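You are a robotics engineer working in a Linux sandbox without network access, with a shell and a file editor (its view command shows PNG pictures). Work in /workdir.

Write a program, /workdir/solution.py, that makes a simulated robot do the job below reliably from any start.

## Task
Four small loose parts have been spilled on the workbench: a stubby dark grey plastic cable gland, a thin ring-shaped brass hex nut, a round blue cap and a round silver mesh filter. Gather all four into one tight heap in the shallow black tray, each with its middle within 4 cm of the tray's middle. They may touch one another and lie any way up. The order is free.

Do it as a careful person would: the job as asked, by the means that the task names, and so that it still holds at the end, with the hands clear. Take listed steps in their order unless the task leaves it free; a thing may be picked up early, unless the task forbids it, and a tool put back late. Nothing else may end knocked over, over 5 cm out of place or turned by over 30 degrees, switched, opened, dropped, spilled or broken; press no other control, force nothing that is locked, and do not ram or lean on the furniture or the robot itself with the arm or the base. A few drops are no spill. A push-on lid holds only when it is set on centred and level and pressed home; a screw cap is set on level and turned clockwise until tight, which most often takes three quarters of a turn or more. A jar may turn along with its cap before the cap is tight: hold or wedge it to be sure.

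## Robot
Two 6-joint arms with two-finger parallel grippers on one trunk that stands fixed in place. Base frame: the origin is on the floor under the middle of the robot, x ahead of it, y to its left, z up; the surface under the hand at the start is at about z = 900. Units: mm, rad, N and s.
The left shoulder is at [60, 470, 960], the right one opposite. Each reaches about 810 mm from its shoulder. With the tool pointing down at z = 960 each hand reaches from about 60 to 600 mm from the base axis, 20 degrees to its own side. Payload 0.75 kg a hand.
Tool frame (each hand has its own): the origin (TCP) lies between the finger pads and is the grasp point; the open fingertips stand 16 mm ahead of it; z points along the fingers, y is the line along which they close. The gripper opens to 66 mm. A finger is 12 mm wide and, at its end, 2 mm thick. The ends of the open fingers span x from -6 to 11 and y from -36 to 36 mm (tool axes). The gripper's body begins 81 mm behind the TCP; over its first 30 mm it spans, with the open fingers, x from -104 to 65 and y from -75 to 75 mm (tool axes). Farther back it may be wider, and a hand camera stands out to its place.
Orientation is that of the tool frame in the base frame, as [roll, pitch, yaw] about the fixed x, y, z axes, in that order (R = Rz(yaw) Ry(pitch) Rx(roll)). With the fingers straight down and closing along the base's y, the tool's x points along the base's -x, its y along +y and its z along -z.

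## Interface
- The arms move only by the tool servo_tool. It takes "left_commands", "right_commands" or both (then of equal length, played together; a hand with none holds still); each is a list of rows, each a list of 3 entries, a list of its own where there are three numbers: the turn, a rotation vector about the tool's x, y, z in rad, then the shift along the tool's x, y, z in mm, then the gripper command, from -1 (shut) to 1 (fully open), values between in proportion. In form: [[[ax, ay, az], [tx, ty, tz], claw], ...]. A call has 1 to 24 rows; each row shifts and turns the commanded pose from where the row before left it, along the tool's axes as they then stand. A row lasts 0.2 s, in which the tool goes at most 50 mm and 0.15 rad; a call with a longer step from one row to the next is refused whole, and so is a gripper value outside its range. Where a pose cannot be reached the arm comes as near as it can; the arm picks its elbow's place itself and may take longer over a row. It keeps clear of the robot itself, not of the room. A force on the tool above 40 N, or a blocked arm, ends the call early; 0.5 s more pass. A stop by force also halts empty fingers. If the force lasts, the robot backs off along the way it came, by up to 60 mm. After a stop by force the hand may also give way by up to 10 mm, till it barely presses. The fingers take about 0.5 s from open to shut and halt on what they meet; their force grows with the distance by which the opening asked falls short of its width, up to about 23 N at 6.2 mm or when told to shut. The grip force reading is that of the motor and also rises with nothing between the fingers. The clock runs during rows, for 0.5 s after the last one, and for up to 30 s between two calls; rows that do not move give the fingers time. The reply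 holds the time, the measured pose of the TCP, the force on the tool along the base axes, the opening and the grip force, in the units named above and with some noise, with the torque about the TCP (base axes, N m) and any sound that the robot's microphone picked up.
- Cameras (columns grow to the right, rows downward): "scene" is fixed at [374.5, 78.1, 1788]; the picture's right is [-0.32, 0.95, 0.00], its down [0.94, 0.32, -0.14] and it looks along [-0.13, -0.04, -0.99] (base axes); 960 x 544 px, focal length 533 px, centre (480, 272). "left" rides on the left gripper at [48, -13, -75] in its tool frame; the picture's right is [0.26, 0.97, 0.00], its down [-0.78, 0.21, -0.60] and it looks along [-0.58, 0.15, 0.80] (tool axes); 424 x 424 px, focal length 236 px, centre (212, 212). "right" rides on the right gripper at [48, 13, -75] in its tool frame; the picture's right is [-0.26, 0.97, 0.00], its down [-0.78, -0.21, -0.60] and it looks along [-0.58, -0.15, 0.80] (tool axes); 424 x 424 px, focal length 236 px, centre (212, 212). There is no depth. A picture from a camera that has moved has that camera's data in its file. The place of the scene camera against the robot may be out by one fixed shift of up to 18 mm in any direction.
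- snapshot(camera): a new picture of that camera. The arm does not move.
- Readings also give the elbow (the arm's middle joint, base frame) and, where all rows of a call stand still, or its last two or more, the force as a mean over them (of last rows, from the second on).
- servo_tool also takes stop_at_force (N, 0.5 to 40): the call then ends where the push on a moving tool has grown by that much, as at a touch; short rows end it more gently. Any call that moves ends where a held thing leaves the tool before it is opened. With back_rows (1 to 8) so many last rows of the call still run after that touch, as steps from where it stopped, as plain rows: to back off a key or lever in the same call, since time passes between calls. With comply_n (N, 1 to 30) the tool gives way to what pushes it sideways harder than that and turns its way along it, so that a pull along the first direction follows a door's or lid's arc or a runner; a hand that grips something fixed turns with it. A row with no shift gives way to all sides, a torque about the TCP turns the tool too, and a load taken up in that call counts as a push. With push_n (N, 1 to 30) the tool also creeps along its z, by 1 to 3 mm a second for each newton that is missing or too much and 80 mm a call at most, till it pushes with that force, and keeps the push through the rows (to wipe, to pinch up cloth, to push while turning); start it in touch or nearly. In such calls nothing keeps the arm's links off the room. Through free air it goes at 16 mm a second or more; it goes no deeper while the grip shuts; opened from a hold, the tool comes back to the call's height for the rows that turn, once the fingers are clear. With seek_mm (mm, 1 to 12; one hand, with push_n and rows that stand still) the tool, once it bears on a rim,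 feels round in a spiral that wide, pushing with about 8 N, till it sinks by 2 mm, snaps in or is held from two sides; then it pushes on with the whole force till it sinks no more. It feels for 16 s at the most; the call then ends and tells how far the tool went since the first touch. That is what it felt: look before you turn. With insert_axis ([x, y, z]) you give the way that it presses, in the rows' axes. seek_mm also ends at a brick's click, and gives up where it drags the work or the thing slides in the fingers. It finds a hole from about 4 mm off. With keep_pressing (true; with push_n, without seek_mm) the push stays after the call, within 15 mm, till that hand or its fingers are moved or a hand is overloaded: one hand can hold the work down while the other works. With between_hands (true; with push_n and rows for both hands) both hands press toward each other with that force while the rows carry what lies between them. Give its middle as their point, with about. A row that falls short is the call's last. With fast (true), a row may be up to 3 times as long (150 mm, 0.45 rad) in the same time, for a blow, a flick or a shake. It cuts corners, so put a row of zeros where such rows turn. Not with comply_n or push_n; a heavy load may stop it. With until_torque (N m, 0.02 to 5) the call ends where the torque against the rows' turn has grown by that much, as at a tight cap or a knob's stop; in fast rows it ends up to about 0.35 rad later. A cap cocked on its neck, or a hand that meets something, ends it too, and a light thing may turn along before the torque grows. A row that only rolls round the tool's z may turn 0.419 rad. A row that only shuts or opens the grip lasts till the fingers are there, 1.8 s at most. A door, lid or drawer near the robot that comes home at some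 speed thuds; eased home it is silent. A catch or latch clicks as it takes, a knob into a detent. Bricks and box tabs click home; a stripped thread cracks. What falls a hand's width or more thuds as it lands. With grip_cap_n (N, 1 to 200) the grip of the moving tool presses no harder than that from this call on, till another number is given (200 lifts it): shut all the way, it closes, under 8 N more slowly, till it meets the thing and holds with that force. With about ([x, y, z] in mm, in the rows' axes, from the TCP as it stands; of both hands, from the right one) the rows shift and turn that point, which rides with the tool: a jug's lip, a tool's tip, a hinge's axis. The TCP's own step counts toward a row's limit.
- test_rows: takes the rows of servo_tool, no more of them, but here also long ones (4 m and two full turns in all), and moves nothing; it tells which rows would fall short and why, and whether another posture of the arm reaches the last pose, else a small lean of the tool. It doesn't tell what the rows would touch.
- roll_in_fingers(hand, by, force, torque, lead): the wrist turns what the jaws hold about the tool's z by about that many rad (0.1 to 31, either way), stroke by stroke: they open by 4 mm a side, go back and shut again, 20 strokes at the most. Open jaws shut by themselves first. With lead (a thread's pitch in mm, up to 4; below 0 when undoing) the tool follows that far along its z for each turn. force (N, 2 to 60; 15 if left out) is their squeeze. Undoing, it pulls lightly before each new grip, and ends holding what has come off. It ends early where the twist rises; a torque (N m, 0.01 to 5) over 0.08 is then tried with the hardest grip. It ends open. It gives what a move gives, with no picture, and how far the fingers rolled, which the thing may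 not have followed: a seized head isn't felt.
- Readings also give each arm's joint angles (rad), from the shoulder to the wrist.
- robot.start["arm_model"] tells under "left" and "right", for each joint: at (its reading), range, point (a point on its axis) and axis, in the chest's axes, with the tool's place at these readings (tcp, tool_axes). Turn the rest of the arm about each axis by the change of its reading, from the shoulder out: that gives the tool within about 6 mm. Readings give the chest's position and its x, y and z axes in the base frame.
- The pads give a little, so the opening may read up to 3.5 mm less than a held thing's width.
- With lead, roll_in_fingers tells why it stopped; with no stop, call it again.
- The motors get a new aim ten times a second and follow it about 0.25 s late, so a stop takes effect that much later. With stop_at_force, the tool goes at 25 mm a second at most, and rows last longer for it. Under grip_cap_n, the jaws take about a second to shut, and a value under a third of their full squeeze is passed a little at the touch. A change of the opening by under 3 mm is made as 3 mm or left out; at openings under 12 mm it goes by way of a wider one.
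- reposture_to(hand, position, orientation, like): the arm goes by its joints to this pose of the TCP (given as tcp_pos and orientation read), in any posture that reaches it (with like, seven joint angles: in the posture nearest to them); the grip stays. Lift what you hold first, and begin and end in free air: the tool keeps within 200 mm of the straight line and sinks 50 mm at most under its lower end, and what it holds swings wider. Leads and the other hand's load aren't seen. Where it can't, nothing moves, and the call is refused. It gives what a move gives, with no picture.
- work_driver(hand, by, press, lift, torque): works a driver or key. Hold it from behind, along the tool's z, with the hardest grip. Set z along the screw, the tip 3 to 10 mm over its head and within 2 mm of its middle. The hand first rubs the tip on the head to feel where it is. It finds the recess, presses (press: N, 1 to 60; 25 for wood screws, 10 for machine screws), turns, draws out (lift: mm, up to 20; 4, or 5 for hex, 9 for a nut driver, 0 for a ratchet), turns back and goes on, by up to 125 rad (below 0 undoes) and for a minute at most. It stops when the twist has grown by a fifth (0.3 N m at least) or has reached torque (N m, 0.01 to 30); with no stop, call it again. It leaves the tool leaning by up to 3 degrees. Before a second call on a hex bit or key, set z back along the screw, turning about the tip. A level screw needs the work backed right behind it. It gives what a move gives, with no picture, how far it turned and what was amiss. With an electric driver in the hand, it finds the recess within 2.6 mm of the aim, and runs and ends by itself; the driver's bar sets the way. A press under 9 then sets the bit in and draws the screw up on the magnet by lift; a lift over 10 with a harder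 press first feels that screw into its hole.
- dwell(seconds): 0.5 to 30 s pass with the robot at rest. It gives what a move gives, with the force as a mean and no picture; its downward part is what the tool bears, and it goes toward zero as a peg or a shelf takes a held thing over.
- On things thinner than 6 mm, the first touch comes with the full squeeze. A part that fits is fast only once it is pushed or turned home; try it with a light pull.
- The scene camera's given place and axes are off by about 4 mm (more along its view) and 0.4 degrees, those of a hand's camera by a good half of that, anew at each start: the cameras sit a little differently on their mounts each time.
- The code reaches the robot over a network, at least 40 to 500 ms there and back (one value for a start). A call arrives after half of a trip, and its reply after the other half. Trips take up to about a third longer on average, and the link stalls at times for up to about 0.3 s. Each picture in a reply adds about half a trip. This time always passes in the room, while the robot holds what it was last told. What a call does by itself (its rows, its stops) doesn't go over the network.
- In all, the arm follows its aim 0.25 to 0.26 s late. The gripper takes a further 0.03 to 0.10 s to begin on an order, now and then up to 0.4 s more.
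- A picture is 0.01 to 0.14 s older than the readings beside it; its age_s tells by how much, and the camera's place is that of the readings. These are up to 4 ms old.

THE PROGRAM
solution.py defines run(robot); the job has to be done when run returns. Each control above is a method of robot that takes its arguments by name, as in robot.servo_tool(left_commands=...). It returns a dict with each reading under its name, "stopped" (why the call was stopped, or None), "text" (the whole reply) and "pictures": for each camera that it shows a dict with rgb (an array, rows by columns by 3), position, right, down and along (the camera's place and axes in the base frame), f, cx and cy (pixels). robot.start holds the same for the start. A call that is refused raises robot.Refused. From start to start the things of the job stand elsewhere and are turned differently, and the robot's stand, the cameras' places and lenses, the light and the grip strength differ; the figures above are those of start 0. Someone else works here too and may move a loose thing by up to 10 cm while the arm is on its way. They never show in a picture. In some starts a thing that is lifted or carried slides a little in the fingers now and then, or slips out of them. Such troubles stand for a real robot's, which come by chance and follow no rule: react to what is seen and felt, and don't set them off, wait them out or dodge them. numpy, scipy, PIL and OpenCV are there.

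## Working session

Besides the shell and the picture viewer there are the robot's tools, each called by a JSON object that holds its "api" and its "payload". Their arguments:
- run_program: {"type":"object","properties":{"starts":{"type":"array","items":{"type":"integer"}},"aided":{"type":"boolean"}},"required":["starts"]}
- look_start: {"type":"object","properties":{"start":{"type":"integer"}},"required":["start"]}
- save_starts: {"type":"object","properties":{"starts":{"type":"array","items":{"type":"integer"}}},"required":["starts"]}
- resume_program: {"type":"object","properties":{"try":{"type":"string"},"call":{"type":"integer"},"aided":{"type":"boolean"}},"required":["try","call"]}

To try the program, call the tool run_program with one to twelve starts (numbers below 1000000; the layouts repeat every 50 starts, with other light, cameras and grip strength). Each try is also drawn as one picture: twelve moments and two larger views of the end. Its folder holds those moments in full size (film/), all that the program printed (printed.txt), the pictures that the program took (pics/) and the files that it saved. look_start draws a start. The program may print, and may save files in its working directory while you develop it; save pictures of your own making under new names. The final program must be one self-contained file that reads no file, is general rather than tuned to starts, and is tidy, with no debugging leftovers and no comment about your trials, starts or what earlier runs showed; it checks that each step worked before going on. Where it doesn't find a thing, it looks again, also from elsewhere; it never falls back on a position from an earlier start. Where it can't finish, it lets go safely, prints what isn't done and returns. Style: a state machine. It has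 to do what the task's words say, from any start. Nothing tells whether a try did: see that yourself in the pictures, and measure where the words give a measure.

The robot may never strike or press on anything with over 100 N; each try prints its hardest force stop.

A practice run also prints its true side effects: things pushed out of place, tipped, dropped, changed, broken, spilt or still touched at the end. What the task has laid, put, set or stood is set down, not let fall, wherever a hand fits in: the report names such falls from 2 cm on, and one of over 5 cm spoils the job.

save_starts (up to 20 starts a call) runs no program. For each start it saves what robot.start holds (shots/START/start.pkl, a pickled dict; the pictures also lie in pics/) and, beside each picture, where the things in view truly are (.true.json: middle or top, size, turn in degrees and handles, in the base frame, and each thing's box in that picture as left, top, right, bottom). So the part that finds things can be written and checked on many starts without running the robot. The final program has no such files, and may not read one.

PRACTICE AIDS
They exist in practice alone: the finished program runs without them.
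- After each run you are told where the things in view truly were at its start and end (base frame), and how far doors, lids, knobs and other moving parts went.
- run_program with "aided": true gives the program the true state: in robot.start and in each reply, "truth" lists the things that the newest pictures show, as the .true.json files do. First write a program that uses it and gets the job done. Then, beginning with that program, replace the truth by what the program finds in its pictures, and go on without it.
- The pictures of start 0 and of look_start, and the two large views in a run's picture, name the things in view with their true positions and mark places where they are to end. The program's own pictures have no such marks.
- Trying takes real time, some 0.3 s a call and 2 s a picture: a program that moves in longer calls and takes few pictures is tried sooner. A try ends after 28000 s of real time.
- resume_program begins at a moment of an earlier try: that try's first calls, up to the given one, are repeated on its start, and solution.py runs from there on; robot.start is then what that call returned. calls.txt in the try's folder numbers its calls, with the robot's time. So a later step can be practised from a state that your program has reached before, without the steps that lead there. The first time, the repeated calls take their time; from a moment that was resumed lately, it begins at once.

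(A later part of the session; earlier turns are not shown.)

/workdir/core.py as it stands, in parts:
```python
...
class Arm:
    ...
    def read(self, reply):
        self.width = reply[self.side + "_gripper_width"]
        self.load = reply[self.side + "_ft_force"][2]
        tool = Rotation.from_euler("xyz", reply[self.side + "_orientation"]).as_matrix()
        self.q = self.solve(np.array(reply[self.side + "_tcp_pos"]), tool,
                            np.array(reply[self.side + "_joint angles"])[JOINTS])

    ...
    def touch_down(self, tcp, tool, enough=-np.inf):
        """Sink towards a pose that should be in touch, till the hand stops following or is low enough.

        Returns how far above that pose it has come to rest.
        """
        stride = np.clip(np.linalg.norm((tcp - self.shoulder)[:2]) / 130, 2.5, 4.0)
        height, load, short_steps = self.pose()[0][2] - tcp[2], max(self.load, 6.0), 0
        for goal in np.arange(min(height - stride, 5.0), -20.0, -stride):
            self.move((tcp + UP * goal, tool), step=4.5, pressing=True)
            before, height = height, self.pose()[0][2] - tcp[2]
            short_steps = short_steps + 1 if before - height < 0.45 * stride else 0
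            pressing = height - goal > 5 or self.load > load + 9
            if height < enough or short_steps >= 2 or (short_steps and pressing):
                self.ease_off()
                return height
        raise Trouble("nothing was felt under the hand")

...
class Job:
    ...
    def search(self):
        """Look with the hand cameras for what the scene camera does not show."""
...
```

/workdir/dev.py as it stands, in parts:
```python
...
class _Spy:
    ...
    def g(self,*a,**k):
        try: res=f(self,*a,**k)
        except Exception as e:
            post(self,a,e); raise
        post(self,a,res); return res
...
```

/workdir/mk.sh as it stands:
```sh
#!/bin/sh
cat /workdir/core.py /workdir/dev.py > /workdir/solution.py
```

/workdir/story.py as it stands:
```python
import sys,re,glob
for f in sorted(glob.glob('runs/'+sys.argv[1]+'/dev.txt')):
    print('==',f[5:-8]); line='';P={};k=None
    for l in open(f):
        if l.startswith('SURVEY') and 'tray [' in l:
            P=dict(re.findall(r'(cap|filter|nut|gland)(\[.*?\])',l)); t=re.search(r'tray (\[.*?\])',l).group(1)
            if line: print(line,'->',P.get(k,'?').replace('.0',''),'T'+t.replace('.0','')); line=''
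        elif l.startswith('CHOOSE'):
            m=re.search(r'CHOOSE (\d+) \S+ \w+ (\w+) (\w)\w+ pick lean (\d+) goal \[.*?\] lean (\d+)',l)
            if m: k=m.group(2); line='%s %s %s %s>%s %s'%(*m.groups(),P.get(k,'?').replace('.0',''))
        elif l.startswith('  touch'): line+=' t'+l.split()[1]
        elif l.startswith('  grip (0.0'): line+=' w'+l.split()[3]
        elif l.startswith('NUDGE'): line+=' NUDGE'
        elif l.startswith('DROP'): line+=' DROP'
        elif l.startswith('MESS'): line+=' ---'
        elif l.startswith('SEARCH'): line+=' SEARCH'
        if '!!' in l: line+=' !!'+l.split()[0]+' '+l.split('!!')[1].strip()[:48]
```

{"api": "run_program", "payload": {"starts": [102,105,108,111,114,117,120,123,126,129], "aided": true}}

```text
start 102: the program ran to its end; ended at 212 s after 115 calls; force stops 0; side effects: none; picture: runs/015_start102/film.png
truly, at the start (base frame, mm): brass back nut middle [455.0, 149.0, 903.0], turned -37.0 degrees; antistatic tray top [433.0, -15.0, 902.0], turned -87.0 degrees; cable gland middle [301.0, 97.0, 910.0], turned -169.0 degrees; thread cap middle [316.0, -31.0, 905.0], turned -26.0 degrees; mesh filter middle [462.0, -171.0, 905.0], turned 132.0 degrees; antistatic tray middle [433.0, -15.0, 906.0], turned -87.0 degrees; flash button middle [577.0, -293.0, 943.0], slid to -0.0 (shut 0.0, open 2.0); programmer lid middle [649.0, -250.0, 959.0], turned to -0.0 degrees (shut 0.0, open 105.0); display lens middle [628.0, 112.0, 904.0], turned 145.0 degrees; board programmer middle [635.0, -250.0, 927.0], turned -90.0 degrees; white probe lead middle [694.0, 236.0, 905.0]; hand pump plunger middle [666.0, -410.0, 1022.0], slid to -0.0 (shut 0.0, open 35.0); circuit board middle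 [721.0, 125.0, 906.0], turned 0.0 degrees
truly, at the end (base frame, mm): brass back nut middle [416.0, -33.0, 905.0], turned -39.0 degrees; antistatic tray top [433.0, -16.0, 902.0], turned -87.0 degrees; cable gland middle [454.0, 2.0, 912.0], turned -105.0 degrees; thread cap middle [420.0, 2.0, 907.0], turned -29.0 degrees; mesh filter middle [455.0, -33.0, 907.0], turned 145.0 degrees; bench scale tare button middle [569.0, -735.0, 919.0], slid to -0.0 (shut 0.0, open 2.0); top stock drawer middle [499.0, -770.0, 779.0], slid to 0.0 (shut 0.0, open 475.0); bench scale middle [655.0, -680.0, 909.0], turned -90.0 degrees
truly, parts that move: flash button slides from 0 (shut) to 2 (open) mm: -0 at the start, -0 to -0 on the way, -0 at the end; programmer lid turns from 0 (shut) to 105 (open) degrees: -0 at the start, -0 to -0 on the way, -0 at the end; hand pump plunger slides from 0 (shut) to 35 (open) mm: -0 at the start, -0 to -0 on the way, -0 at the end; right double base unit door turns from 0 (shut) to 108 (open) degrees: 0 at the start, 0 to 0 on the way, 0 at the end; red vent tap turns from 0 (shut) to 90 (open) degrees: 90 at the start, 90 to 90 on the way, 90 at the end; blue rig tap lever turns from 0 (shut) to 90 (open) degrees: 0 at the start, 0 to 0 on the way, 0 at the end; bench scale tare button slides from 0 (shut) to 2 (open) mm: -0 at the start, -0 to -0 on the way, -0 at the end; top stock drawer slides from 0 (shut) to 475 (open) mm: 0 at the start, 0 to 0 on the way, 0 at the end
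All four parts are in the heap.

start 105: the program ran to its end; ended at 300 s after 156 calls; force stops 0; side effects: none; picture: runs/015_start105/film.png
truly, at the start (base frame, mm): brass back nut middle [407.0, 284.0, 903.0], turned 34.0 degrees; antistatic tray top [477.0, 96.0, 902.0], turned 2.0 degrees; cable gland middle [473.0, 258.0, 910.0], turned 50.0 degrees; thread cap middle [372.0, -116.0, 905.0], turned 170.0 degrees; mesh filter middle [431.0, -87.0, 905.0], turned 166.0 degrees; antistatic tray middle [477.0, 96.0, 906.0], turned 2.0 degrees; flash button middle [627.0, -243.0, 943.0], slid to -0.0 (shut 0.0, open 2.0)
truly, at the end (base frame, mm): brass back nut middle [465.0, 74.0, 905.0], turned 51.0 degrees; antistatic tray top [479.0, 94.0, 902.0], turned 2.0 degrees; cable gland middle [498.0, 111.0, 912.0], turned 51.0 degrees; thread cap middle [456.0, 115.0, 907.0], turned -173.0 degrees; mesh filter middle [498.0, 77.0, 907.0], turned -167.0 degrees; bench scale tare button middle [619.0, -685.0, 919.0], slid to -0.0 (shut 0.0, open 2.0); top stock drawer middle [549.0, -720.0, 779.0], slid to 0.0 (shut 0.0, open 475.0)
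truly, parts that move: flash button slides from 0 (shut) to 2 (open) mm: -0 at the start, -0 to -0 on the way, -0 at the end; top stock drawer slides from 0 (shut) to 475 (open) mm: 0 at the start, 0 to 0 on the way, 0 at the end; programmer lid turns from 0 (shut) to 105 (open) degrees: -0 at the start, -0 to -0 on the way, -0 at the end; hand pump plunger slides from 0 (shut) to 35 (open) mm: -0 at the start, -0 to -0 on the way, -0 at the end; right double base unit door turns from 0 (shut) to 108 (open) degrees: 0 at the start, 0 to 0 on the way, 0 at the end; red vent tap turns from 0 (shut) to 90 (open) degrees: 90 at the start, 90 to 90 on the way, 90 at the end; ribbed union nut turns from 0 (shut) to 360 (open) degrees: 0 at the start, 0 to 0 on the way, 0 at the end; bench scale tare button slides from 0 (shut) to 2 (open) mm: -0 at the start, -0 to -0 on the way, -0 at the end
All four parts are in the heap.

start 108: the program ran to its end; ended at 223 s after 121 calls; force stops 0; side effects: none; picture: runs/015_start108/film.png
truly, at the start (base frame, mm): brass back nut middle [524.0, 207.0, 903.0], turned 135.0 degrees; antistatic tray top [489.0, -17.0, 902.0], turned 108.0 degrees; cable gland middle [532.0, 146.0, 910.0], turned 159.0 degrees; thread cap middle [351.0, -20.0, 905.0], turned -106.0 degrees; mesh filter middle [434.0, -185.0, 905.0], turned 80.0 degrees; antistatic tray middle [489.0, -17.0, 906.0], turned 108.0 degrees; display lens middle [678.0, 112.0, 904.0], turned 145.0 degrees; flash button middle [627.0, -293.0, 943.0], slid to -0.0 (shut 0.0, open 2.0)
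truly, at the end (base frame, mm): brass back nut middle [472.0, -37.0, 905.0], turned 74.0 degrees; antistatic tray top [490.0, -16.0, 902.0], turned 108.0 degrees; cable gland middle [517.0, -3.0, 912.0], turned -150.0 degrees; thread cap middle [476.0, 1.0, 907.0], turned -115.0 degrees; mesh filter middle [513.0, -35.0, 907.0], turned 87.0 degrees; bench scale tare button middle [619.0, -735.0, 919.0], slid to -0.0 (shut 0.0, open 2.0); top stock drawer middle [549.0, -770.0, 779.0], slid to 0.0 (shut 0.0, open 475.0)
truly, parts that move: flash button slides from 0 (shut) to 2 (open) mm: -0 at the start, -0 to -0 on the way, -0 at the end; top stock drawer slides from 0 (shut) to 475 (open) mm: 0 at the start, 0 to 0 on the way, 0 at the end; programmer lid turns from 0 (shut) to 105 (open) degrees: -0 at the start, -0 to -0 on the way, -0 at the end; hand pump plunger slides from 0 (shut) to 35 (open) mm: -0 at the start, -0 to -0 on the way, -0 at the end; right double base unit door turns from 0 (shut) to 108 (open) degrees: 0 at the start, 0 to 0 on the way, 0 at the end; meter power button slides from 0 (shut) to 1 (open) mm: -0 at the start, -0 to -0 on the way, -0 at the end; bench scale tare button slides from 0 (shut) to 2 (open) mm: -0 at the start, -0 to -0 on the way, -0 at the end
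All four parts are in the heap.

start 111: the program ran to its end; ended at 208 s after 113 calls; force stops 0; side effects: none; picture: runs/015_start111/film.png
truly, at the start (base frame, mm): brass back nut middle [436.0, 285.0, 903.0], turned -104.0 degrees; antistatic tray top [445.0, 128.0, 902.0], turned -177.0 degrees; cable gland middle [333.0, 291.0, 910.0], turned -14.0 degrees; thread cap middle [417.0, -47.0, 905.0], turned -145.0 degrees; mesh filter middle [365.0, -34.0, 905.0], turned -110.0 degrees; antistatic tray middle [445.0, 128.0, 906.0], turned -177.0 degrees; flash button middle [577.0, -193.0, 943.0], slid to -0.0 (shut 0.0, open 2.0); programmer lid middle [650.0, -150.0, 959.0], turned to -0.0 degrees (shut 0.0, open 105.0); board programmer middle [635.0, -150.0, 927.0], turned -90.0 degrees; display lens middle [628.0, 212.0, 904.0], turned 145.0 degrees
truly, at the end (base frame, mm): brass back nut middle [429.0, 105.0, 905.0], turned -124.0 degrees; antistatic tray top [447.0, 125.0, 902.0], turned -177.0 degrees; cable gland middle [463.0, 147.0, 912.0], turned -12.0 degrees; thread cap middle [424.0, 142.0, 907.0], turned -143.0 degrees; mesh filter middle [466.0, 111.0, 907.0], turned -97.0 degrees; bench scale tare button middle [569.0, -635.0, 919.0], slid to -0.0 (shut 0.0, open 2.0); top stock drawer middle [499.0, -670.0, 779.0], slid to 0.0 (shut 0.0, open 475.0); measuring jug middle [640.0, -850.0, 977.0], turned -90.0 degrees; printed meter cover middle [665.0, 573.0, 928.0], turned 2.0 degrees; bench scale middle [655.0, -580.0, 909.0], turned -90.0 degrees
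truly, parts that move: flash button slides from 0 (shut) to 2 (open) mm: -0 at the start, -0 to -0 on the way, -0 at the end; programmer lid turns from 0 (shut) to 105 (open) degrees: -0 at the start, -0 to -0 on the way, -0 at the end; blue rig tap lever turns from 0 (shut) to 90 (open) degrees: 0 at the start, 0 to 0 on the way, 0 at the end; hand pump plunger slides from 0 (shut) to 35 (open) mm: -0 at the start, -0 to -0 on the way, -0 at the end; red vent tap turns from 0 (shut) to 90 (open) degrees: 90 at the start, 90 to 90 on the way, 90 at the end; right double base unit door turns from 0 (shut) to 108 (open) degrees: 0 at the start, 0 to 0 on the way, 0 at the end; meter power button slides from 0 (shut) to 1 (open) mm: -0 at the start, -0 to -0 on the way, -0 at the end; bench scale tare button slides from 0 (shut) to 2 (open) mm: -0 at the start, -0 to -0 on the way, -0 at the end
All four parts are in the heap.

start 114: the program ran to its end; ended at 200 s after 125 calls; force stops 0; side effects: none; picture: runs/015_start114/film.png
truly, at the start (base frame, mm): brass back nut middle [405.0, 150.0, 903.0], turned -124.0 degrees; antistatic tray top [356.0, -36.0, 902.0], turned -11.0 degrees; cable gland middle [296.0, 214.0, 910.0], turned 38.0 degrees; thread cap middle [291.0, -195.0, 905.0], turned 79.0 degrees; mesh filter middle [347.0, -249.0, 905.0], turned -74.0 degrees; antistatic tray middle [356.0, -36.0, 906.0], turned -11.0 degrees; failed resin print middle [577.0, 864.0, 917.0], turned -65.0 degrees; back nuts drawer middle [618.0, 1000.0, 1027.0], slid to 0.0 (shut 0.0, open 105.0); spacers drawer middle [618.0, 1000.0, 973.0], slid to 0.0 (shut 0.0, open 105.0); flash button middle [577.0, -343.0, 943.0], slid to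 -0.0 (shut 0.0, open 2.0); spare drawer middle [618.0, 1000.0, 919.0], slid to 0.0 (shut 0.0, open 105.0); printed meter cover middle [665.0, 423.0, 928.0], turned 2.0 degrees
truly, at the end (base frame, mm): brass back nut middle [340.0, -54.0, 905.0], turned -147.0 degrees; antistatic tray top [358.0, -37.0, 902.0], turned -11.0 degrees; cable gland middle [377.0, -21.0, 912.0], turned 56.0 degrees; thread cap middle [341.0, -17.0, 907.0], turned 133.0 degrees; mesh filter middle [378.0, -58.0, 907.0], turned -58.0 degrees; bench scale tare button middle [569.0, -785.0, 919.0], slid to -0.0 (shut 0.0, open 2.0); red vent tap middle [622.0, -542.0, 953.0], turned to 90.0 degrees (shut 0.0, open 90.0); top stock drawer middle [499.0, -820.0, 779.0], slid to 0.0 (shut 0.0, open 475.0); bench scale middle [655.0, -730.0, 909.0], turned -90.0 degrees; air proof tester middle [630.0, -500.0, 942.0], turned -90.0 degrees; brass port plug middle [666.0, -534.0, 960.0], turned -90.0 degrees
truly, parts that move: back nuts drawer slides from 0 (shut) to 105 (open) mm: 0 at the start, 0 to 0 on the way, 0 at the end; spacers drawer slides from 0 (shut) to 105 (open) mm: 0 at the start, 0 to 0 on the way, 0 at the end; flash button slides from 0 (shut) to 2 (open) mm: -0 at the start, -0 to -0 on the way, -0 at the end; spare drawer slides from 0 (shut) to 105 (open) mm: 0 at the start, 0 to 0 on the way, 0 at the end; red vent tap turns from 0 (shut) to 90 (open) degrees: 90 at the start, 90 to 90 on the way, 90 at the end; programmer lid turns from 0 (shut) to 105 (open) degrees: -0 at the start, -0 to -0 on the way, -0 at the end; right double base unit door turns from 0 (shut) to 108 (open) degrees: 0 at the start, 0 to 0 on the way, 0 at the end; hand pump plunger slides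 from 0 (shut) to 35 (open) mm: -0 at the start, -0 to -0 on the way, -0 at the end
All four parts are in the heap.

start 117: the program ran to its end; ended at 231 s after 124 calls; force stops 0; side effects: none; picture: runs/015_start117/film.png
truly, at the start (base frame, mm): brass back nut middle [498.0, 249.0, 903.0], turned -78.0 degrees; antistatic tray top [422.0, 27.0, 902.0], turned -90.0 degrees; cable gland middle [419.0, 198.0, 910.0], turned -172.0 degrees; thread cap middle [309.0, -101.0, 905.0], turned 176.0 degrees; mesh filter middle [343.0, -194.0, 905.0], turned 128.0 degrees; antistatic tray middle [422.0, 27.0, 906.0], turned -90.0 degrees; display lens middle [628.0, 162.0, 904.0], turned 145.0 degrees; flash button middle [577.0, -243.0, 943.0], slid to -0.0 (shut 0.0, open 2.0); programmer lid middle [649.0, -200.0, 959.0], turned to -0.0 degrees (shut 0.0, open 105.0); board programmer middle [635.0, -200.0, 927.0], turned -90.0 degrees; probe lead plug middle [699.0, 214.0, 905.0], turned 176.0 degrees; white probe lead middle [694.0, 286.0, 905.0]; circuit board middle [721.0, 175.0, 906.0], turned 0.0 degrees
truly, at the end (base frame, mm): brass back nut middle [408.0, 7.0, 905.0], turned -82.0 degrees; antistatic tray top [423.0, 23.0, 902.0], turned -90.0 degrees; cable gland middle [442.0, 41.0, 912.0], turned -173.0 degrees; thread cap middle [410.0, 44.0, 907.0], turned 173.0 degrees; mesh filter middle [446.0, 4.0, 907.0], turned 133.0 degrees; bench scale tare button middle [569.0, -685.0, 919.0], slid to -0.0 (shut 0.0, open 2.0); top stock drawer middle [499.0, -720.0, 779.0], slid to 0.0 (shut 0.0, open 475.0); bench scale middle [655.0, -630.0, 909.0], turned -90.0 degrees; measuring jug middle [640.0, -900.0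, 977.0], turned -90.0 degrees
truly, parts that move: flash button slides from 0 (shut) to 2 (open) mm: -0 at the start, -0 to -0 on the way, -0 at the end; programmer lid turns from 0 (shut) to 105 (open) degrees: -0 at the start, -0 to -0 on the way, -0 at the end; hand pump plunger slides from 0 (shut) to 35 (open) mm: -0 at the start, -0 to -0 on the way, -0 at the end; right double base unit door turns from 0 (shut) to 108 (open) degrees: 0 at the start, 0 to 0 on the way, 0 at the end; blue rig tap lever turns from 0 (shut) to 90 (open) degrees: 0 at the start, 0 to 0 on the way, 0 at the end; meter power button slides from 0 (shut) to 1 (open) mm: -0 at the start, -0 to -0 on the way, -0 at the end; bench scale tare button slides from 0 (shut) to 2 (open) mm: -0 at the start, -0 to -0 on the way, -0 at the end; top stock drawer slides from 0 (shut) to 475 (open) mm: 0 at the start, 0 to 0 on the way, 0 at the end
All four parts are in the heap.

start 120: the program ran to its end; ended at 222 s after 119 calls; force stops 0; side effects: none; picture: runs/015_start120/film.png
truly, at the start (base frame, mm): brass back nut middle [498.0, 228.0, 903.0], turned 161.0 degrees; antistatic tray top [450.0, 28.0, 902.0], turned -100.0 degrees; cable gland middle [384.0, 218.0, 910.0], turned -119.0 degrees; thread cap middle [307.0, -203.0, 905.0], turned 100.0 degrees; mesh filter middle [417.0, -242.0, 905.0], turned 21.0 degrees; antistatic tray middle [450.0, 28.0, 906.0], turned -100.0 degrees; flash button middle [577.0, -293.0, 943.0], slid to -0.0 (shut 0.0, open 2.0); display lens middle [628.0, 112.0, 904.0], turned 145.0 degrees; programmer lid middle [650.0, -250.0, 959.0], turned to -0.0 degrees (shut 0.0, open 105.0); board programmer middle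 [635.0, -250.0, 927.0], turned -90.0 degrees
truly, at the end (base frame, mm): brass back nut middle [435.0, 9.0, 905.0], turned 159.0 degrees; antistatic tray top [449.0, 29.0, 902.0], turned -99.0 degrees; cable gland middle [467.0, 47.0, 912.0], turned -120.0 degrees; thread cap middle [435.0, 45.0, 907.0], turned 106.0 degrees; mesh filter middle [469.0, 14.0, 907.0], turned 38.0 degrees; bench scale tare button middle [569.0, -735.0, 919.0], slid to -0.0 (shut 0.0, open 2.0); top stock drawer middle [499.0, -770.0, 779.0], slid to 0.0 (shut 0.0, open 475.0); bench scale middle [655.0, -680.0, 909.0], turned -90.0 degrees; failed resin print middle [577.0, 914.0, 917.0], turned -65.0 degrees
truly, parts that move: flash button slides from 0 (shut) to 2 (open) mm: -0 at the start, -0 to -0 on the way, -0 at the end; programmer lid turns from 0 (shut) to 105 (open) degrees: -0 at the start, -0 to -0 on the way, -0 at the end; hand pump plunger slides from 0 (shut) to 35 (open) mm: -0 at the start, -0 to -0 on the way, -0 at the end; right double base unit door turns from 0 (shut) to 108 (open) degrees: 0 at the start, 0 to 0 on the way, 0 at the end; meter power button slides from 0 (shut) to 1 (open) mm: -0 at the start, -0 to -0 on the way, -0 at the end; red vent tap turns from 0 (shut) to 90 (open) degrees: 90 at the start, 90 to 90 on the way, 90 at the end; brass union nut turns from 0 (shut) to 360 (open) degrees: -0 at the start, -0 to -0 on the way, -0 at the end; bench scale tare button slides from 0 (shut) to 2 (open) mm: -0 at the start, -0 to -0 on the way, -0 at the end
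All four parts are in the heap.

start 123: the program ran to its end; ended at 219 s after 120 calls; force stops 0; side effects: none; picture: runs/015_start123/film.png
truly, at the start (base frame, mm): brass back nut middle [545.0, 193.0, 903.0], turned -136.0 degrees; antistatic tray top [493.0, 17.0, 902.0], turned 4.0 degrees; cable gland middle [447.0, 281.0, 910.0], turned -143.0 degrees; thread cap middle [408.0, -137.0, 905.0], turned -71.0 degrees; mesh filter middle [476.0, -248.0, 905.0], turned 158.0 degrees; antistatic tray middle [493.0, 17.0, 906.0], turned 4.0 degrees; failed resin print middle [627.0, 914.0, 917.0], turned -65.0 degrees; flash button middle [627.0, -293.0, 943.0], slid to -0.0 (shut 0.0, open 2.0)
truly, at the end (base frame, mm): brass back nut middle [480.0, 6.0, 905.0], turned -154.0 degrees; antistatic tray top [495.0, 18.0, 902.0], turned 5.0 degrees; cable gland middle [514.0, 36.0, 912.0], turned -111.0 degrees; thread cap middle [477.0, 39.0, 907.0], turned -52.0 degrees; mesh filter middle [516.0, 1.0, 907.0], turned 172.0 degrees; bench scale tare button middle [619.0, -735.0, 919.0], slid to -0.0 (shut 0.0, open 2.0); top stock drawer middle [549.0, -770.0, 779.0], slid to 0.0 (shut 0.0, open 475.0)
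truly, parts that move: flash button slides from 0 (shut) to 2 (open) mm: -0 at the start, -0 to -0 on the way, -0 at the end; bench scale tare button slides from 0 (shut) to 2 (open) mm: -0 at the start, -0 to -0 on the way, -0 at the end; top stock drawer slides from 0 (shut) to 475 (open) mm: 0 at the start, 0 to 0 on the way, 0 at the end; programmer lid turns from 0 (shut) to 105 (open) degrees: -0 at the start, -0 to -0 on the way, -0 at the end; hand pump plunger slides from 0 (shut) to 35 (open) mm: -0 at the start, -0 to -0 on the way, -0 at the end; red vent tap turns from 0 (shut) to 90 (open) degrees: 90 at the start, 90 to 90 on the way, 90 at the end; meter power button slides from 0 (shut) to 1 (open) mm: -0 at the start, -0 to -0 on the way, -0 at the end; ribbed union nut turns from 0 (shut) to 360 (open) degrees: 0 at the start, 0 to 0 on the way, 0 at the end
All four parts are in the heap.

start 126: the program ran to its end; ended at 234 s after 135 calls; force stops 0; side effects: none; picture: runs/015_start126/film.png
truly, at the start (base frame, mm): brass back nut middle [439.0, 391.0, 903.0], turned -126.0 degrees; antistatic tray top [340.0, 146.0, 902.0], turned 109.0 degrees; cable gland middle [413.0, 333.0, 910.0], turned 85.0 degrees; thread cap middle [321.0, 1.0, 905.0], turned -125.0 degrees; mesh filter middle [379.0, -41.0, 905.0], turned -148.0 degrees; antistatic tray middle [340.0, 146.0, 906.0], turned 109.0 degrees; red vent tap middle [622.0, -392.0, 953.0], turned to 90.0 degrees (shut 0.0, open 90.0); air proof tester middle [630.0, -350.0, 942.0], turned -90.0 degrees; brass port plug middle [666.0, -384.0, 960.0], turned -90.0 degrees; bench scale middle [655.0, -580.0, 909.0], turned -90.0 degrees; display lens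 middle [628.0, 212.0, 904.0], turned 145.0 degrees; white probe lead middle [694.0, 336.0, 905.0]; probe lead plug middle [699.0, 265.0, 905.0], turned 176.0 degrees; grey printed turbine body middle [731.0, 293.0, 921.0], turned 97.0 degrees; brass check valve middle [705.0, 500.0, 925.0], turned 96.0 degrees; circuit board middle [721.0, 225.0, 906.0], turned 0.0 degrees
truly, at the end (base frame, mm): brass back nut middle [328.0, 125.0, 905.0], turned 153.0 degrees; antistatic tray top [340.0, 146.0, 902.0], turned 109.0 degrees; cable gland middle [358.0, 169.0, 912.0], turned 50.0 degrees; thread cap middle [320.0, 159.0, 907.0], turned -115.0 degrees; mesh filter middle [362.0, 137.0, 907.0], turned -137.0 degrees; bench scale tare button middle [569.0, -635.0, 919.0], slid to -0.0 (shut 0.0, open 2.0); top stock drawer middle [499.0, -670.0, 779.0], slid to 0.0 (shut 0.0, open 475.0); measuring jug middle [640.0, -850.0, 977.0], turned -90.0 degrees; bench scale middle [655.0, -580.0, 909.0], turned -90.0 degrees; printed meter cover middle [665.0, 573.0, 928.0], turned 2.0 degrees
truly, parts that move: red vent tap turns from 0 (shut) to 90 (open) degrees: 90 at the start, 90 to 90 on the way, 90 at the end; programmer lid turns from 0 (shut) to 105 (open) degrees: -0 at the start, -0 to -0 on the way, -0 at the end; flash button slides from 0 (shut) to 2 (open) mm: -0 at the start, -0 to -0 on the way, -0 at the end; right double base unit door turns from 0 (shut) to 108 (open) degrees: 0 at the start, 0 to 0 on the way, 0 at the end; brass union nut turns from 0 (shut) to 360 (open) degrees: -0 at the start, -0 to -0 on the way, -0 at the end; bench scale tare button slides from 0 (shut) to 2 (open) mm: -0 at the start, -0 to -0 on the way, -0 at the end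; top stock drawer slides from 0 (shut) to 475 (open) mm: 0 at the start, 0 to 0 on the way, 0 at the end
Trouble: a finger stands on something beside the mesh filter
All four parts are in the heap.

start 129: the program ran to its end; ended at 207 s after 118 calls; force stops 0; side effects: none; picture: runs/015_start129/film.png
truly, at the start (base frame, mm): brass back nut middle [482.0, 348.0, 903.0], turned -38.0 degrees; antistatic tray top [464.0, -13.0, 902.0], turned -93.0 degrees; cable gland middle [346.0, 64.0, 910.0], turned -162.0 degrees; thread cap middle [289.0, -100.0, 905.0], turned 158.0 degrees; mesh filter middle [297.0, 12.0, 905.0], turned 110.0 degrees; antistatic tray middle [464.0, -13.0, 906.0], turned -93.0 degrees; flash button middle [577.0, -243.0, 943.0], slid to -0.0 (shut 0.0, open 2.0); programmer lid middle [649.0, -200.0, 959.0], turned to -0.0 degrees (shut 0.0, open 105.0); board programmer middle [635.0, -200.0, 927.0], turned -90.0 degrees
truly, at the end (base frame, mm): brass back nut middle [446.0, -31.0, 905.0], turned -103.0 degrees; antistatic tray top [465.0, -13.0, 902.0], turned -93.0 degrees; cable gland middle [487.0, 4.0, 912.0], turned -97.0 degrees; thread cap middle [453.0, 5.0, 907.0], turned -159.0 degrees; mesh filter middle [486.0, -30.0, 907.0], turned 107.0 degrees; bench scale tare button middle [569.0, -685.0, 919.0], slid to -0.0 (shut 0.0, open 2.0); top stock drawer middle [499.0, -720.0, 779.0], slid to 0.0 (shut 0.0, open 475.0); bench scale middle [655.0, -630.0, 909.0], turned -90.0 degrees; red vent tap middle [622.0, -442.0, 953.0], turned to 90.0 degrees (shut 0.0, open 90.0)
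truly, parts that move: flash button slides from 0 (shut) to 2 (open) mm: -0 at the start, -0 to -0 on the way, -0 at the end; programmer lid turns from 0 (shut) to 105 (open) degrees: -0 at the start, -0 to -0 on the way, -0 at the end; bench scale tare button slides from 0 (shut) to 2 (open) mm: -0 at the start, -0 to -0 on the way, -0 at the end; red vent tap turns from 0 (shut) to 90 (open) degrees: 90 at the start, 90 to 90 on the way, 90 at the end; hand pump plunger slides from 0 (shut) to 35 (open) mm: -0 at the start, -0 to -0 on the way, -0 at the end; right double base unit door turns from 0 (shut) to 108 (open) degrees: 0 at the start, 0 to 0 on the way, 0 at the end; top stock drawer slides from 0 (shut) to 475 (open) mm: 0 at the start, 0 to 0 on the way, 0 at the end
All four parts are in the heap.
```

```bash
cd /workdir && python3 story.py '015*'
```

```text
== 015_start102
3 cap r 0>18 [-120, -16] t1.7 w30.2 t0.2 -> [-17, 21] T[441, -11]
34 filter r 0>16 [30, -159] t0.3 w23.0 t0.6 -> [23, -17] T[442, -11]
60 nut l 0>22 [22, 169] t0.1 w30.2 t0.3 -> [-17, -17] T[441, -11]
90 gland l 0>24 [-134, 115] t0.8 w18.4 t1.2 -> [22, 17] T[441, -11]
== 015_start105
4 cap l 34>2 [-106, -215] t2.2 t2.1 w30.4 t-2.0 -> [-25, 19] T[488, 94]
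44 filter r 0>2 [-49, -184] t-0.9 w22.8 t0.6 -> [-106, -131] T[488, 94]
74 filter l 16>16 [-106, -131] t0.9 w23.1 t0.7 -> [20, -17] T[488, 94]
101 nut l 0>10 [-73, 192] t0.2 w30.1 t0.7 -> [-15, -22] T[487, 93]
129 gland l 0>10 [-6, 166] t-0.1 w18.5 t0.3 -> [20, 18] T[487, 93]
== 015_start108
3 cap r 2>26 [-140, -2] t1.3 w30.4 t0.6 -> [-14, 19] T[495, -12]
32 filter r 0>24 [-56, -171] t-0.8 w23.1 t1.0 -> [24, -19] T[496, -11]
59 nut l 0>32 [36, 229] t0.8 w30.4 t0.1 -> [-18, -21] T[496, -10]
91 gland l 10>42 [44, 166] t0.8 w18.5 t3.8 -> [28, 13] T[496, -11]
== 015_start111
4 cap l 22>0 [-29, -176] t3.4 w30.0 t3.0 -> [-23, 19] T[440, 133]
36 filter l 12>0 [-82, -161] t3.2 w23.1 t-0.4 -> [19, -15] T[441, 131]
62 nut l 0>0 [-11, 161] t2.8 w30.3 t0.7 -> [-18, -20] T[441, 132]
88 gland l 0>0 [-114, 168] t2.3 w18.6 t1.2 -> [17, 22] T[441, 131]
== 015_start114
3 cap r 0>0 [-66, -161] t1.4 t1.3 w29.4 t0.3 -> [-18, 19] T[354, -33]
42 filter r 0>0 [-10, -215] t1.4 w23.0 t0.7 -> [19, -21] T[356, -34]
68 nut l 0>14 [48, 189] t1.3 w30.2 t-0.0 -> [-19, -17] T[356, -34]
98 gland l 0>12 [-62, 255] t0.9 w18.4 t0.1 -> [18, 16] T[357, -34]
== 015_start117
4 cap r 0>24 [-114, -129] t0.8 w30.3 t0.5 -> [-15, 23] T[428, 34]
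37 filter r 0>22 [-82, -222] t0.9 w23.0 t0.3 -> [23, -19] T[427, 34]
62 nut l 0>10 [74, 228] t0.2 w30.3 t0.6 -> [-16, -17] T[427, 33]
94 gland l 0>10 [-5, 176] t0.2 w18.5 t0.7 -> [19, 18] T[427, 33]
== 015_start120
3 cap r 0>26 [-143, -234] t0.5 w30.4 t0.3 -> [-17, 20] T[448, 32]
35 filter r 0>26 [-30, -273] t1.0 w23.0 t0.1 -> [20, -14] T[448, 33]
61 nut l 0>14 [48, 202] t-0.1 w30.4 t0.8 -> [-15, -19] T[448, 33]
93 gland l 0>14 [-67, 191] t0.3 w18.5 t0.3 -> [18, 18] T[449, 33]
== 015_start123
3 cap r 0>26 [-85, -156] t0.9 w29.5 t5.0 -> [-19, 19] T[486, 5]
35 filter r 0>26 [-16, -267] t1.2 w23.0 t7.1 -> [22, -17] T[486, 5]
62 nut l 6>26 [51, 177] t-0.4 w30.4 t6.9 -> [-16, -15] T[486, 5]
92 gland l 0>26 [-48, 265] t-0.3 w18.5 t1.2 -> [20, 18] T[489, 7]
== 015_start126
3 cap l 2>0 [-18, -146] t1.9 w29.9 t0.4 -> [-20, 15] T[342, 147]
34 filter r 0>36 [40, -189] t11.3 !!STRADDLE a finger stands on something beside the mesh fil -> [40, -189] T[342, 147]
51 filter r 0>36 [40, -189] t-0.1 w22.9 t0.8 -> [22, -8] T[342, 146]
81 nut l 0>0 [100, 249] t2.0 w30.2 t0.9 -> [-11, -20] T[342, 146]
108 gland l 0>0 [73, 190] t1.9 w18.4 t0.0 -> [19, 24] T[342, 146]
== 015_start129
3 cap r 0>20 [-177, -89] t0.3 w30.2 t0.4 -> [-14, 19] T[462, -11]
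37 filter r 0>20 [-168, 24] t0.3 w23.2 t0.2 -> [22, -17] T[464, -12]
65 nut l 0>26 [16, 365] t1.5 w30.2 t10.2 -> [-18, -18] T[463, -12]
94 gland l 0>30 [-120, 77] t1.3 w18.5 t8.7 -> [23, 17] T[464, -12]
```

View /workdir/runs/015_start105/film.png

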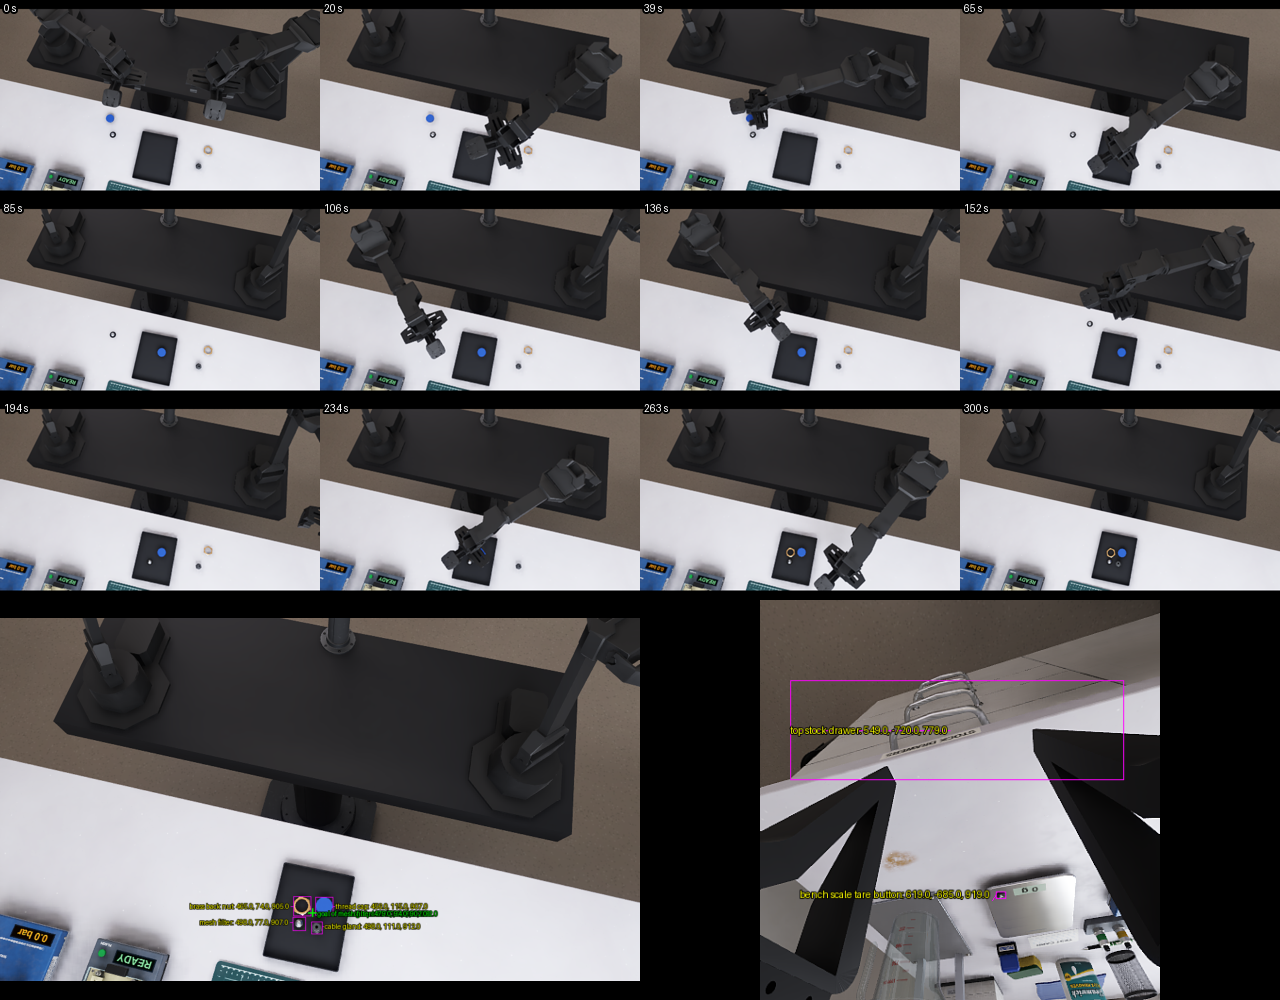

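```bash
cd /workdir && echo 129; awk '/^CARRY/{c++} c==3 && /^CARRY/{p=1} p{print} /^SET_DOWN/&&p{exit}' runs/015_start129/dev.txt | cut -c1-200; grep calib runs/015_start129/dev.txt; echo 123;  awk '/^CARRY/{c++} c==2 && /^CARRY/{p=1} p{print} /^SET_DOWN/&&p{exit}' runs/015_start123/dev.txt | cut -c1-200; grep calib runs/015_start123/dev.txt; echo 126; grep -n -B12 'stands on' runs/015_start126/dev.txt | cut -c1-200;  grep calib runs/015_start126/dev.txt
```

```text
129
CARRY 86 t148  
   mv 87 l goal [444.4, -28.1, 935.7] miss [0.4, -0.9, -2.0] rot [0.0, 0.4, 0.2] tip 913.4 w 30.2 F [-9.2, 9.9, 0.4] 
   mv 88 l goal [444.4, -28.1, 928.7] miss [-0.1, 1.2, 5.2] rot [0.1, -0.2, -0.2] tip 913.7 w 30.2 F [20.9, -24.2, 2.3] 
   ease tip 914.0
  touch 10.2 tip 914.0
  grip (39.2,) w 39.2 0.0 tip 914.7
SET_DOWN 90 t153  
  calib 6 right True [-0.7, -0.4, -0.2, 4.1, -1.1, 0.8] [-0.9, -8.6, -1.1] mount [0.2, 0.9, -3.0]
  calib 8 right True [-1.1, -0.2, -0.1, 4.1, -1.5, 0.2] [-5.7, -6.1, 1.1] mount [0.2, 0.9, -2.9]
  calib 68 left True [-0.3, -0.4, -0.2, 0.7, -0.1, 2.4] [-3.4, 0.9, 0.7] mount [-3.8, 1.3, 3.9]
  calib 70 left True [-0.4, -0.0, -0.4, 0.5, -0.5, 2.4] [-7.6, 2.0, 1.5] mount [-3.8, 1.3, 3.9]
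123
CARRY 53 t94  
   mv 54 r goal [503.4, -14.8, 935.3] miss [-0.6, -1.0, -1.9] rot [-0.2, 0.3, -0.2] tip 913.2 w 23.0 F [4.2, 2.7, 5.3] 
   mv 55 r goal [503.4, -14.8, 928.3] miss [0.2, 0.4, 1.4] rot [-0.1, -0.1, 0.2] tip 909.6 w 23.0 F [10.8, 11.7, -1.8] 
   mv 56 r goal [503.4, -14.8, 924.3] miss [0.7, 0.9, 6.1] rot [0.2, -0.4, 0.2] tip 910.2 w 23.0 F [21.1, 21.5, 2.7] 
   ease tip 909.0
  touch 7.1 tip 909.0
  grip (32.0,) w 32.0 0.0 tip 909.2
SET_DOWN 58 t100  
  calib 6 right True [-0.3, -0.7, -0.3, 3.2, -1.3, -4.1] [-3.8, -18.4, -1.9] mount [-3.2, -1.4, 1.3]
  calib 8 right True [0.2, -0.1, -0.5, 2.9, -2.2, -3.8] [-7.0, -23.7, 0.6] mount [-3.2, -1.3, 1.4]
  calib 65 left True [1.4, -0.2, -0.3, -4.1, -2.3, 3.1] [-15.2, -14.1, -2.2] mount [2.1, -0.5, -1.2]
  calib 67 left True [0.8, 0.3, -0.5, -4.5, -2.5, 2.6] [-22.8, -19.0, 0.9] mount [2.1, -0.5, -1.2]
126
47-  calib 39 right True [-0.0, 0.2, -0.2, 0.9, 0.8, -0.6] [8.4, -6.2, 4.6] mount [-1.5, 0.2, -0.0]
48-CALIBRATE 39 t72  
49-   mv 40 r goal [384.4, -39.3, 993.0] miss [0.8, 0.2, -2.0] rot [0.6, 0.5, -0.3] tip 972.5 w 66.1 F [-15.1, -21.0, -7.0] 
50-  sight 41 z 900.0 [382.0, -42.5] corner 0 clarity 0.58 off [0.7, 0.4] 
51-APPROACH 41 t76  
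52-   mv 42 r goal [384.4, -39.3, 973.0] miss [-0.7, 1.2, -3.7] rot [-0.7, 0.1, 0.2] tip 951.2 w 40.0 F [20.6, 25.6, 4.5] 
53-   mv 43 r goal [384.4, -39.3, 948.0] miss [0.1, 0.5, 0.0] rot [-0.1, 0.2, 0.0] tip 930.0 w 40.0 F [18.7, 26.4, 2.6] 
54-  sight 44 z 900.0 [382.0, -42.5] corner 0 clarity 0.55 off [0.4, -0.2] 
55-   mv 45 r goal [384.4, -39.3, 928.0] miss [-1.0, -1.1, -1.6] rot [0.2, 0.1, -0.0] tip 908.4 w 40.0 F [14.0, 18.2, 1.4] 
56-   mv 46 r goal [384.4, -39.3, 922.4] miss [2.0, 0.8, 6.8] rot [0.5, -0.8, -0.0] tip 911.0 w 40.0 F [-13.5, -19.9, -3.3] 
57-   ease tip 912.1
58-  touch 11.3 tip 912.1
59:STRADDLE 47 t83  !! a finger stands on something beside the mesh filter
  calib 5 left True [-0.1, -0.1, -0.2, 0.2, 1.0, -0.8] [3.6, 0.9, 2.6] mount [-0.3, -1.3, 1.0]
  calib 7 left True [0.1, -0.3, -0.1, -0.0, 1.0, -0.6] [3.8, 1.0, 1.9] mount [-0.3, -1.2, 1.1]
  calib 37 right True [-0.5, -0.2, -0.0, 1.3, 1.3, -1.0] [7.4, -2.6, 2.0] mount [-1.5, 0.3, -0.2]
  calib 39 right True [-0.0, 0.2, -0.2, 0.9, 0.8, -0.6] [8.4, -6.2, 4.6] mount [-1.5, 0.2, -0.0]
  calib 54 right True [-0.5, -0.2, -0.0, 1.4, 1.2, -1.1] [7.5, -3.0, 2.0] mount [-1.6, 0.2, -0.0]
  calib 56 right True [-0.2, 0.3, -0.3, 1.0, 0.8, -0.8] [6.9, -6.4, 4.6] mount [-1.5, 0.2, -0.0]
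```

```bash
cd /workdir && cat > t_touch.py <<'EOF'
import glob,re,sys,numpy as np
thr=float(sys.argv[2]); res=[]
for f in sorted(glob.glob('runs/'+sys.argv[1]+'/dev.txt')):
    L=open(f).read().split('\n')
    for i,l in enumerate(L):
        if l.startswith('  touch'):
            try: v=float(l.split()[1])
            except: v=99
            st=next(x.split()[0] for x in L[i:] if x and x[0]!=' ')
            res.append((st,v))
            if v>thr:
                j=i-1; mv=[]
                while L[j].startswith('   '):
                    m=re.search(r'mv \d+ (\w) goal \[(.*?), (.*?), (.*?)\] miss \[(.*?), (.*?), (.*?)\].*tip (\S+).*F \[(.*?), (.*?), (.*?)\]',L[j])
                    if m: g=m.groups(); mv.append('g%.0f tip%.1f mz%+.1f F(%.0f,%.0f)'%(float(g[3]),float(g[7]),float(g[6]),np.hypot(float(g[8]),float(g[9]))*np.sign(float(g[8])),float(g[10])))
                    j-=1
                print(f[5:-8],st,v,g[0],' | '.join(mv[::-1][-5:]))
for st in set(s for s,_ in res):
    v=np.array([x for s,x in res if s==st]); print(st,len(v),np.percentile(v,[0,10,50,90,100]))
EOF
python3 t_touch.py '00[78]*' 3.5;  python3 t_touch.py '015*' 3.0
```

```text
007_start11 STRADDLE 3.6 l g929 tip908.8 mz-2.2 F(9,5) | g922 tip904.2 mz+0.3 F(10,5) | g918 tip903.8 mz+3.9 F(10,10) | g914 tip903.5 mz+7.6 F(10,12)
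007_start11 SET_DOWN 5.9 l g930 tip915.0 mz+1.1 F(4,7) | g922 tip908.7 mz+2.8 F(-7,8) | g918 tip907.8 mz+5.9 F(-7,9)
008_start6 SET_DOWN 8.6 l g932 tip909.8 mz-2.3 F(6,6) | g925 tip909.7 mz+4.6 F(-20,3) | g921 tip908.6 mz+7.6 F(-6,7)
SET_DOWN 66 [-5.4   0.    1.5   3.35  8.6 ]
STRADDLE 70 [-2.1  -0.8   1.3   2.81  3.6 ]
015_start108 SET_DOWN 3.8 l g934 tip909.5 mz-5.2 F(8,4) | g934 tip918.3 mz+3.5 F(4,-8) | g927 tip906.9 mz-0.8 F(-22,2) | g923 tip906.9 mz+3.2 F(7,9) | g919 tip906.7 mz+6.8 F(-2,7)
015_start111 STRADDLE 3.4 l g930 tip911.7 mz+1.8 F(31,1) | g925 tip903.4 mz-1.5 F(5,7) | g921 tip903.3 mz+2.4 F(17,16)
015_start111 STRADDLE 3.2 l g930 tip911.1 mz+1.1 F(5,6) | g924 tip904.8 mz-0.2 F(32,3) | g920 tip903.1 mz+2.2 F(16,6) | g916 tip903.1 mz+6.2 F(16,18)
015_start123 SET_DOWN 5.0 r g935 tip915.3 mz+0.3 F(35,3) | g928 tip908.0 mz+0.0 F(33,3) | g924 tip907.9 mz+4.0 F(35,2) | g920 tip908.0 mz+8.0 F(32,4)
015_start123 SET_DOWN 7.1 r g935 tip913.2 mz-1.9 F(5,5) | g928 tip909.6 mz+1.4 F(16,-2) | g924 tip910.2 mz+6.1 F(30,3)
015_start123 SET_DOWN 6.9 l g934 tip910.0 mz-3.6 F(11,6) | g926 tip909.8 mz+3.8 F(2,7) | g922 tip908.4 mz+6.5 F(1,7)
015_start126 STRADDLE 11.3 r g928 tip908.4 mz-1.6 F(23,1) | g922 tip911.0 mz+6.8 F(-24,-3)
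015_start129 SET_DOWN 10.2 l g936 tip913.4 mz-2.0 F(-14,0) | g929 tip913.7 mz+5.2 F(32,2)
015_start129 SET_DOWN 8.7 l g935 tip917.6 mz+2.3 F(32,2) | g928 tip912.0 mz+3.7 F(11,10) | g924 tip912.0 mz+7.7 F(-19,6)
STRADDLE 44 [-0.9  -0.1   0.9   2.27 11.3 ]
SET_DOWN 41 [-2.   0.1  0.6  5.  10.2]
```

```bash
cd /workdir && python3 - <<'EOF'
s = open('core.py').read()
def rep(a, b, n=1):
    global s
    assert s.count(a) == n, (a, s.count(a))
    s = s.replace(a, b)
rep('''        Returns how far above that pose it has come to rest.
        """''', '''        Friction, too, can hold the hand back for a step or two, so a halt well above the pose counts
        only under a firmer push. Returns how far above the pose the hand has come to rest.
        """''')
rep('''            pressing = height - goal > 5 or self.load > load + 9
            if height < enough or short_steps >= 2 or (short_steps and pressing):
''', '''            firm = height - goal > 12 or self.load > load + 9
            expected = height < 4 and (height - goal > 5 or short_steps >= 2)
            if height < enough or (short_steps and (firm or expected)):
''')
open('core.py', 'w').write(s)
EOF
./mk.sh
```

```text
(no output)
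```

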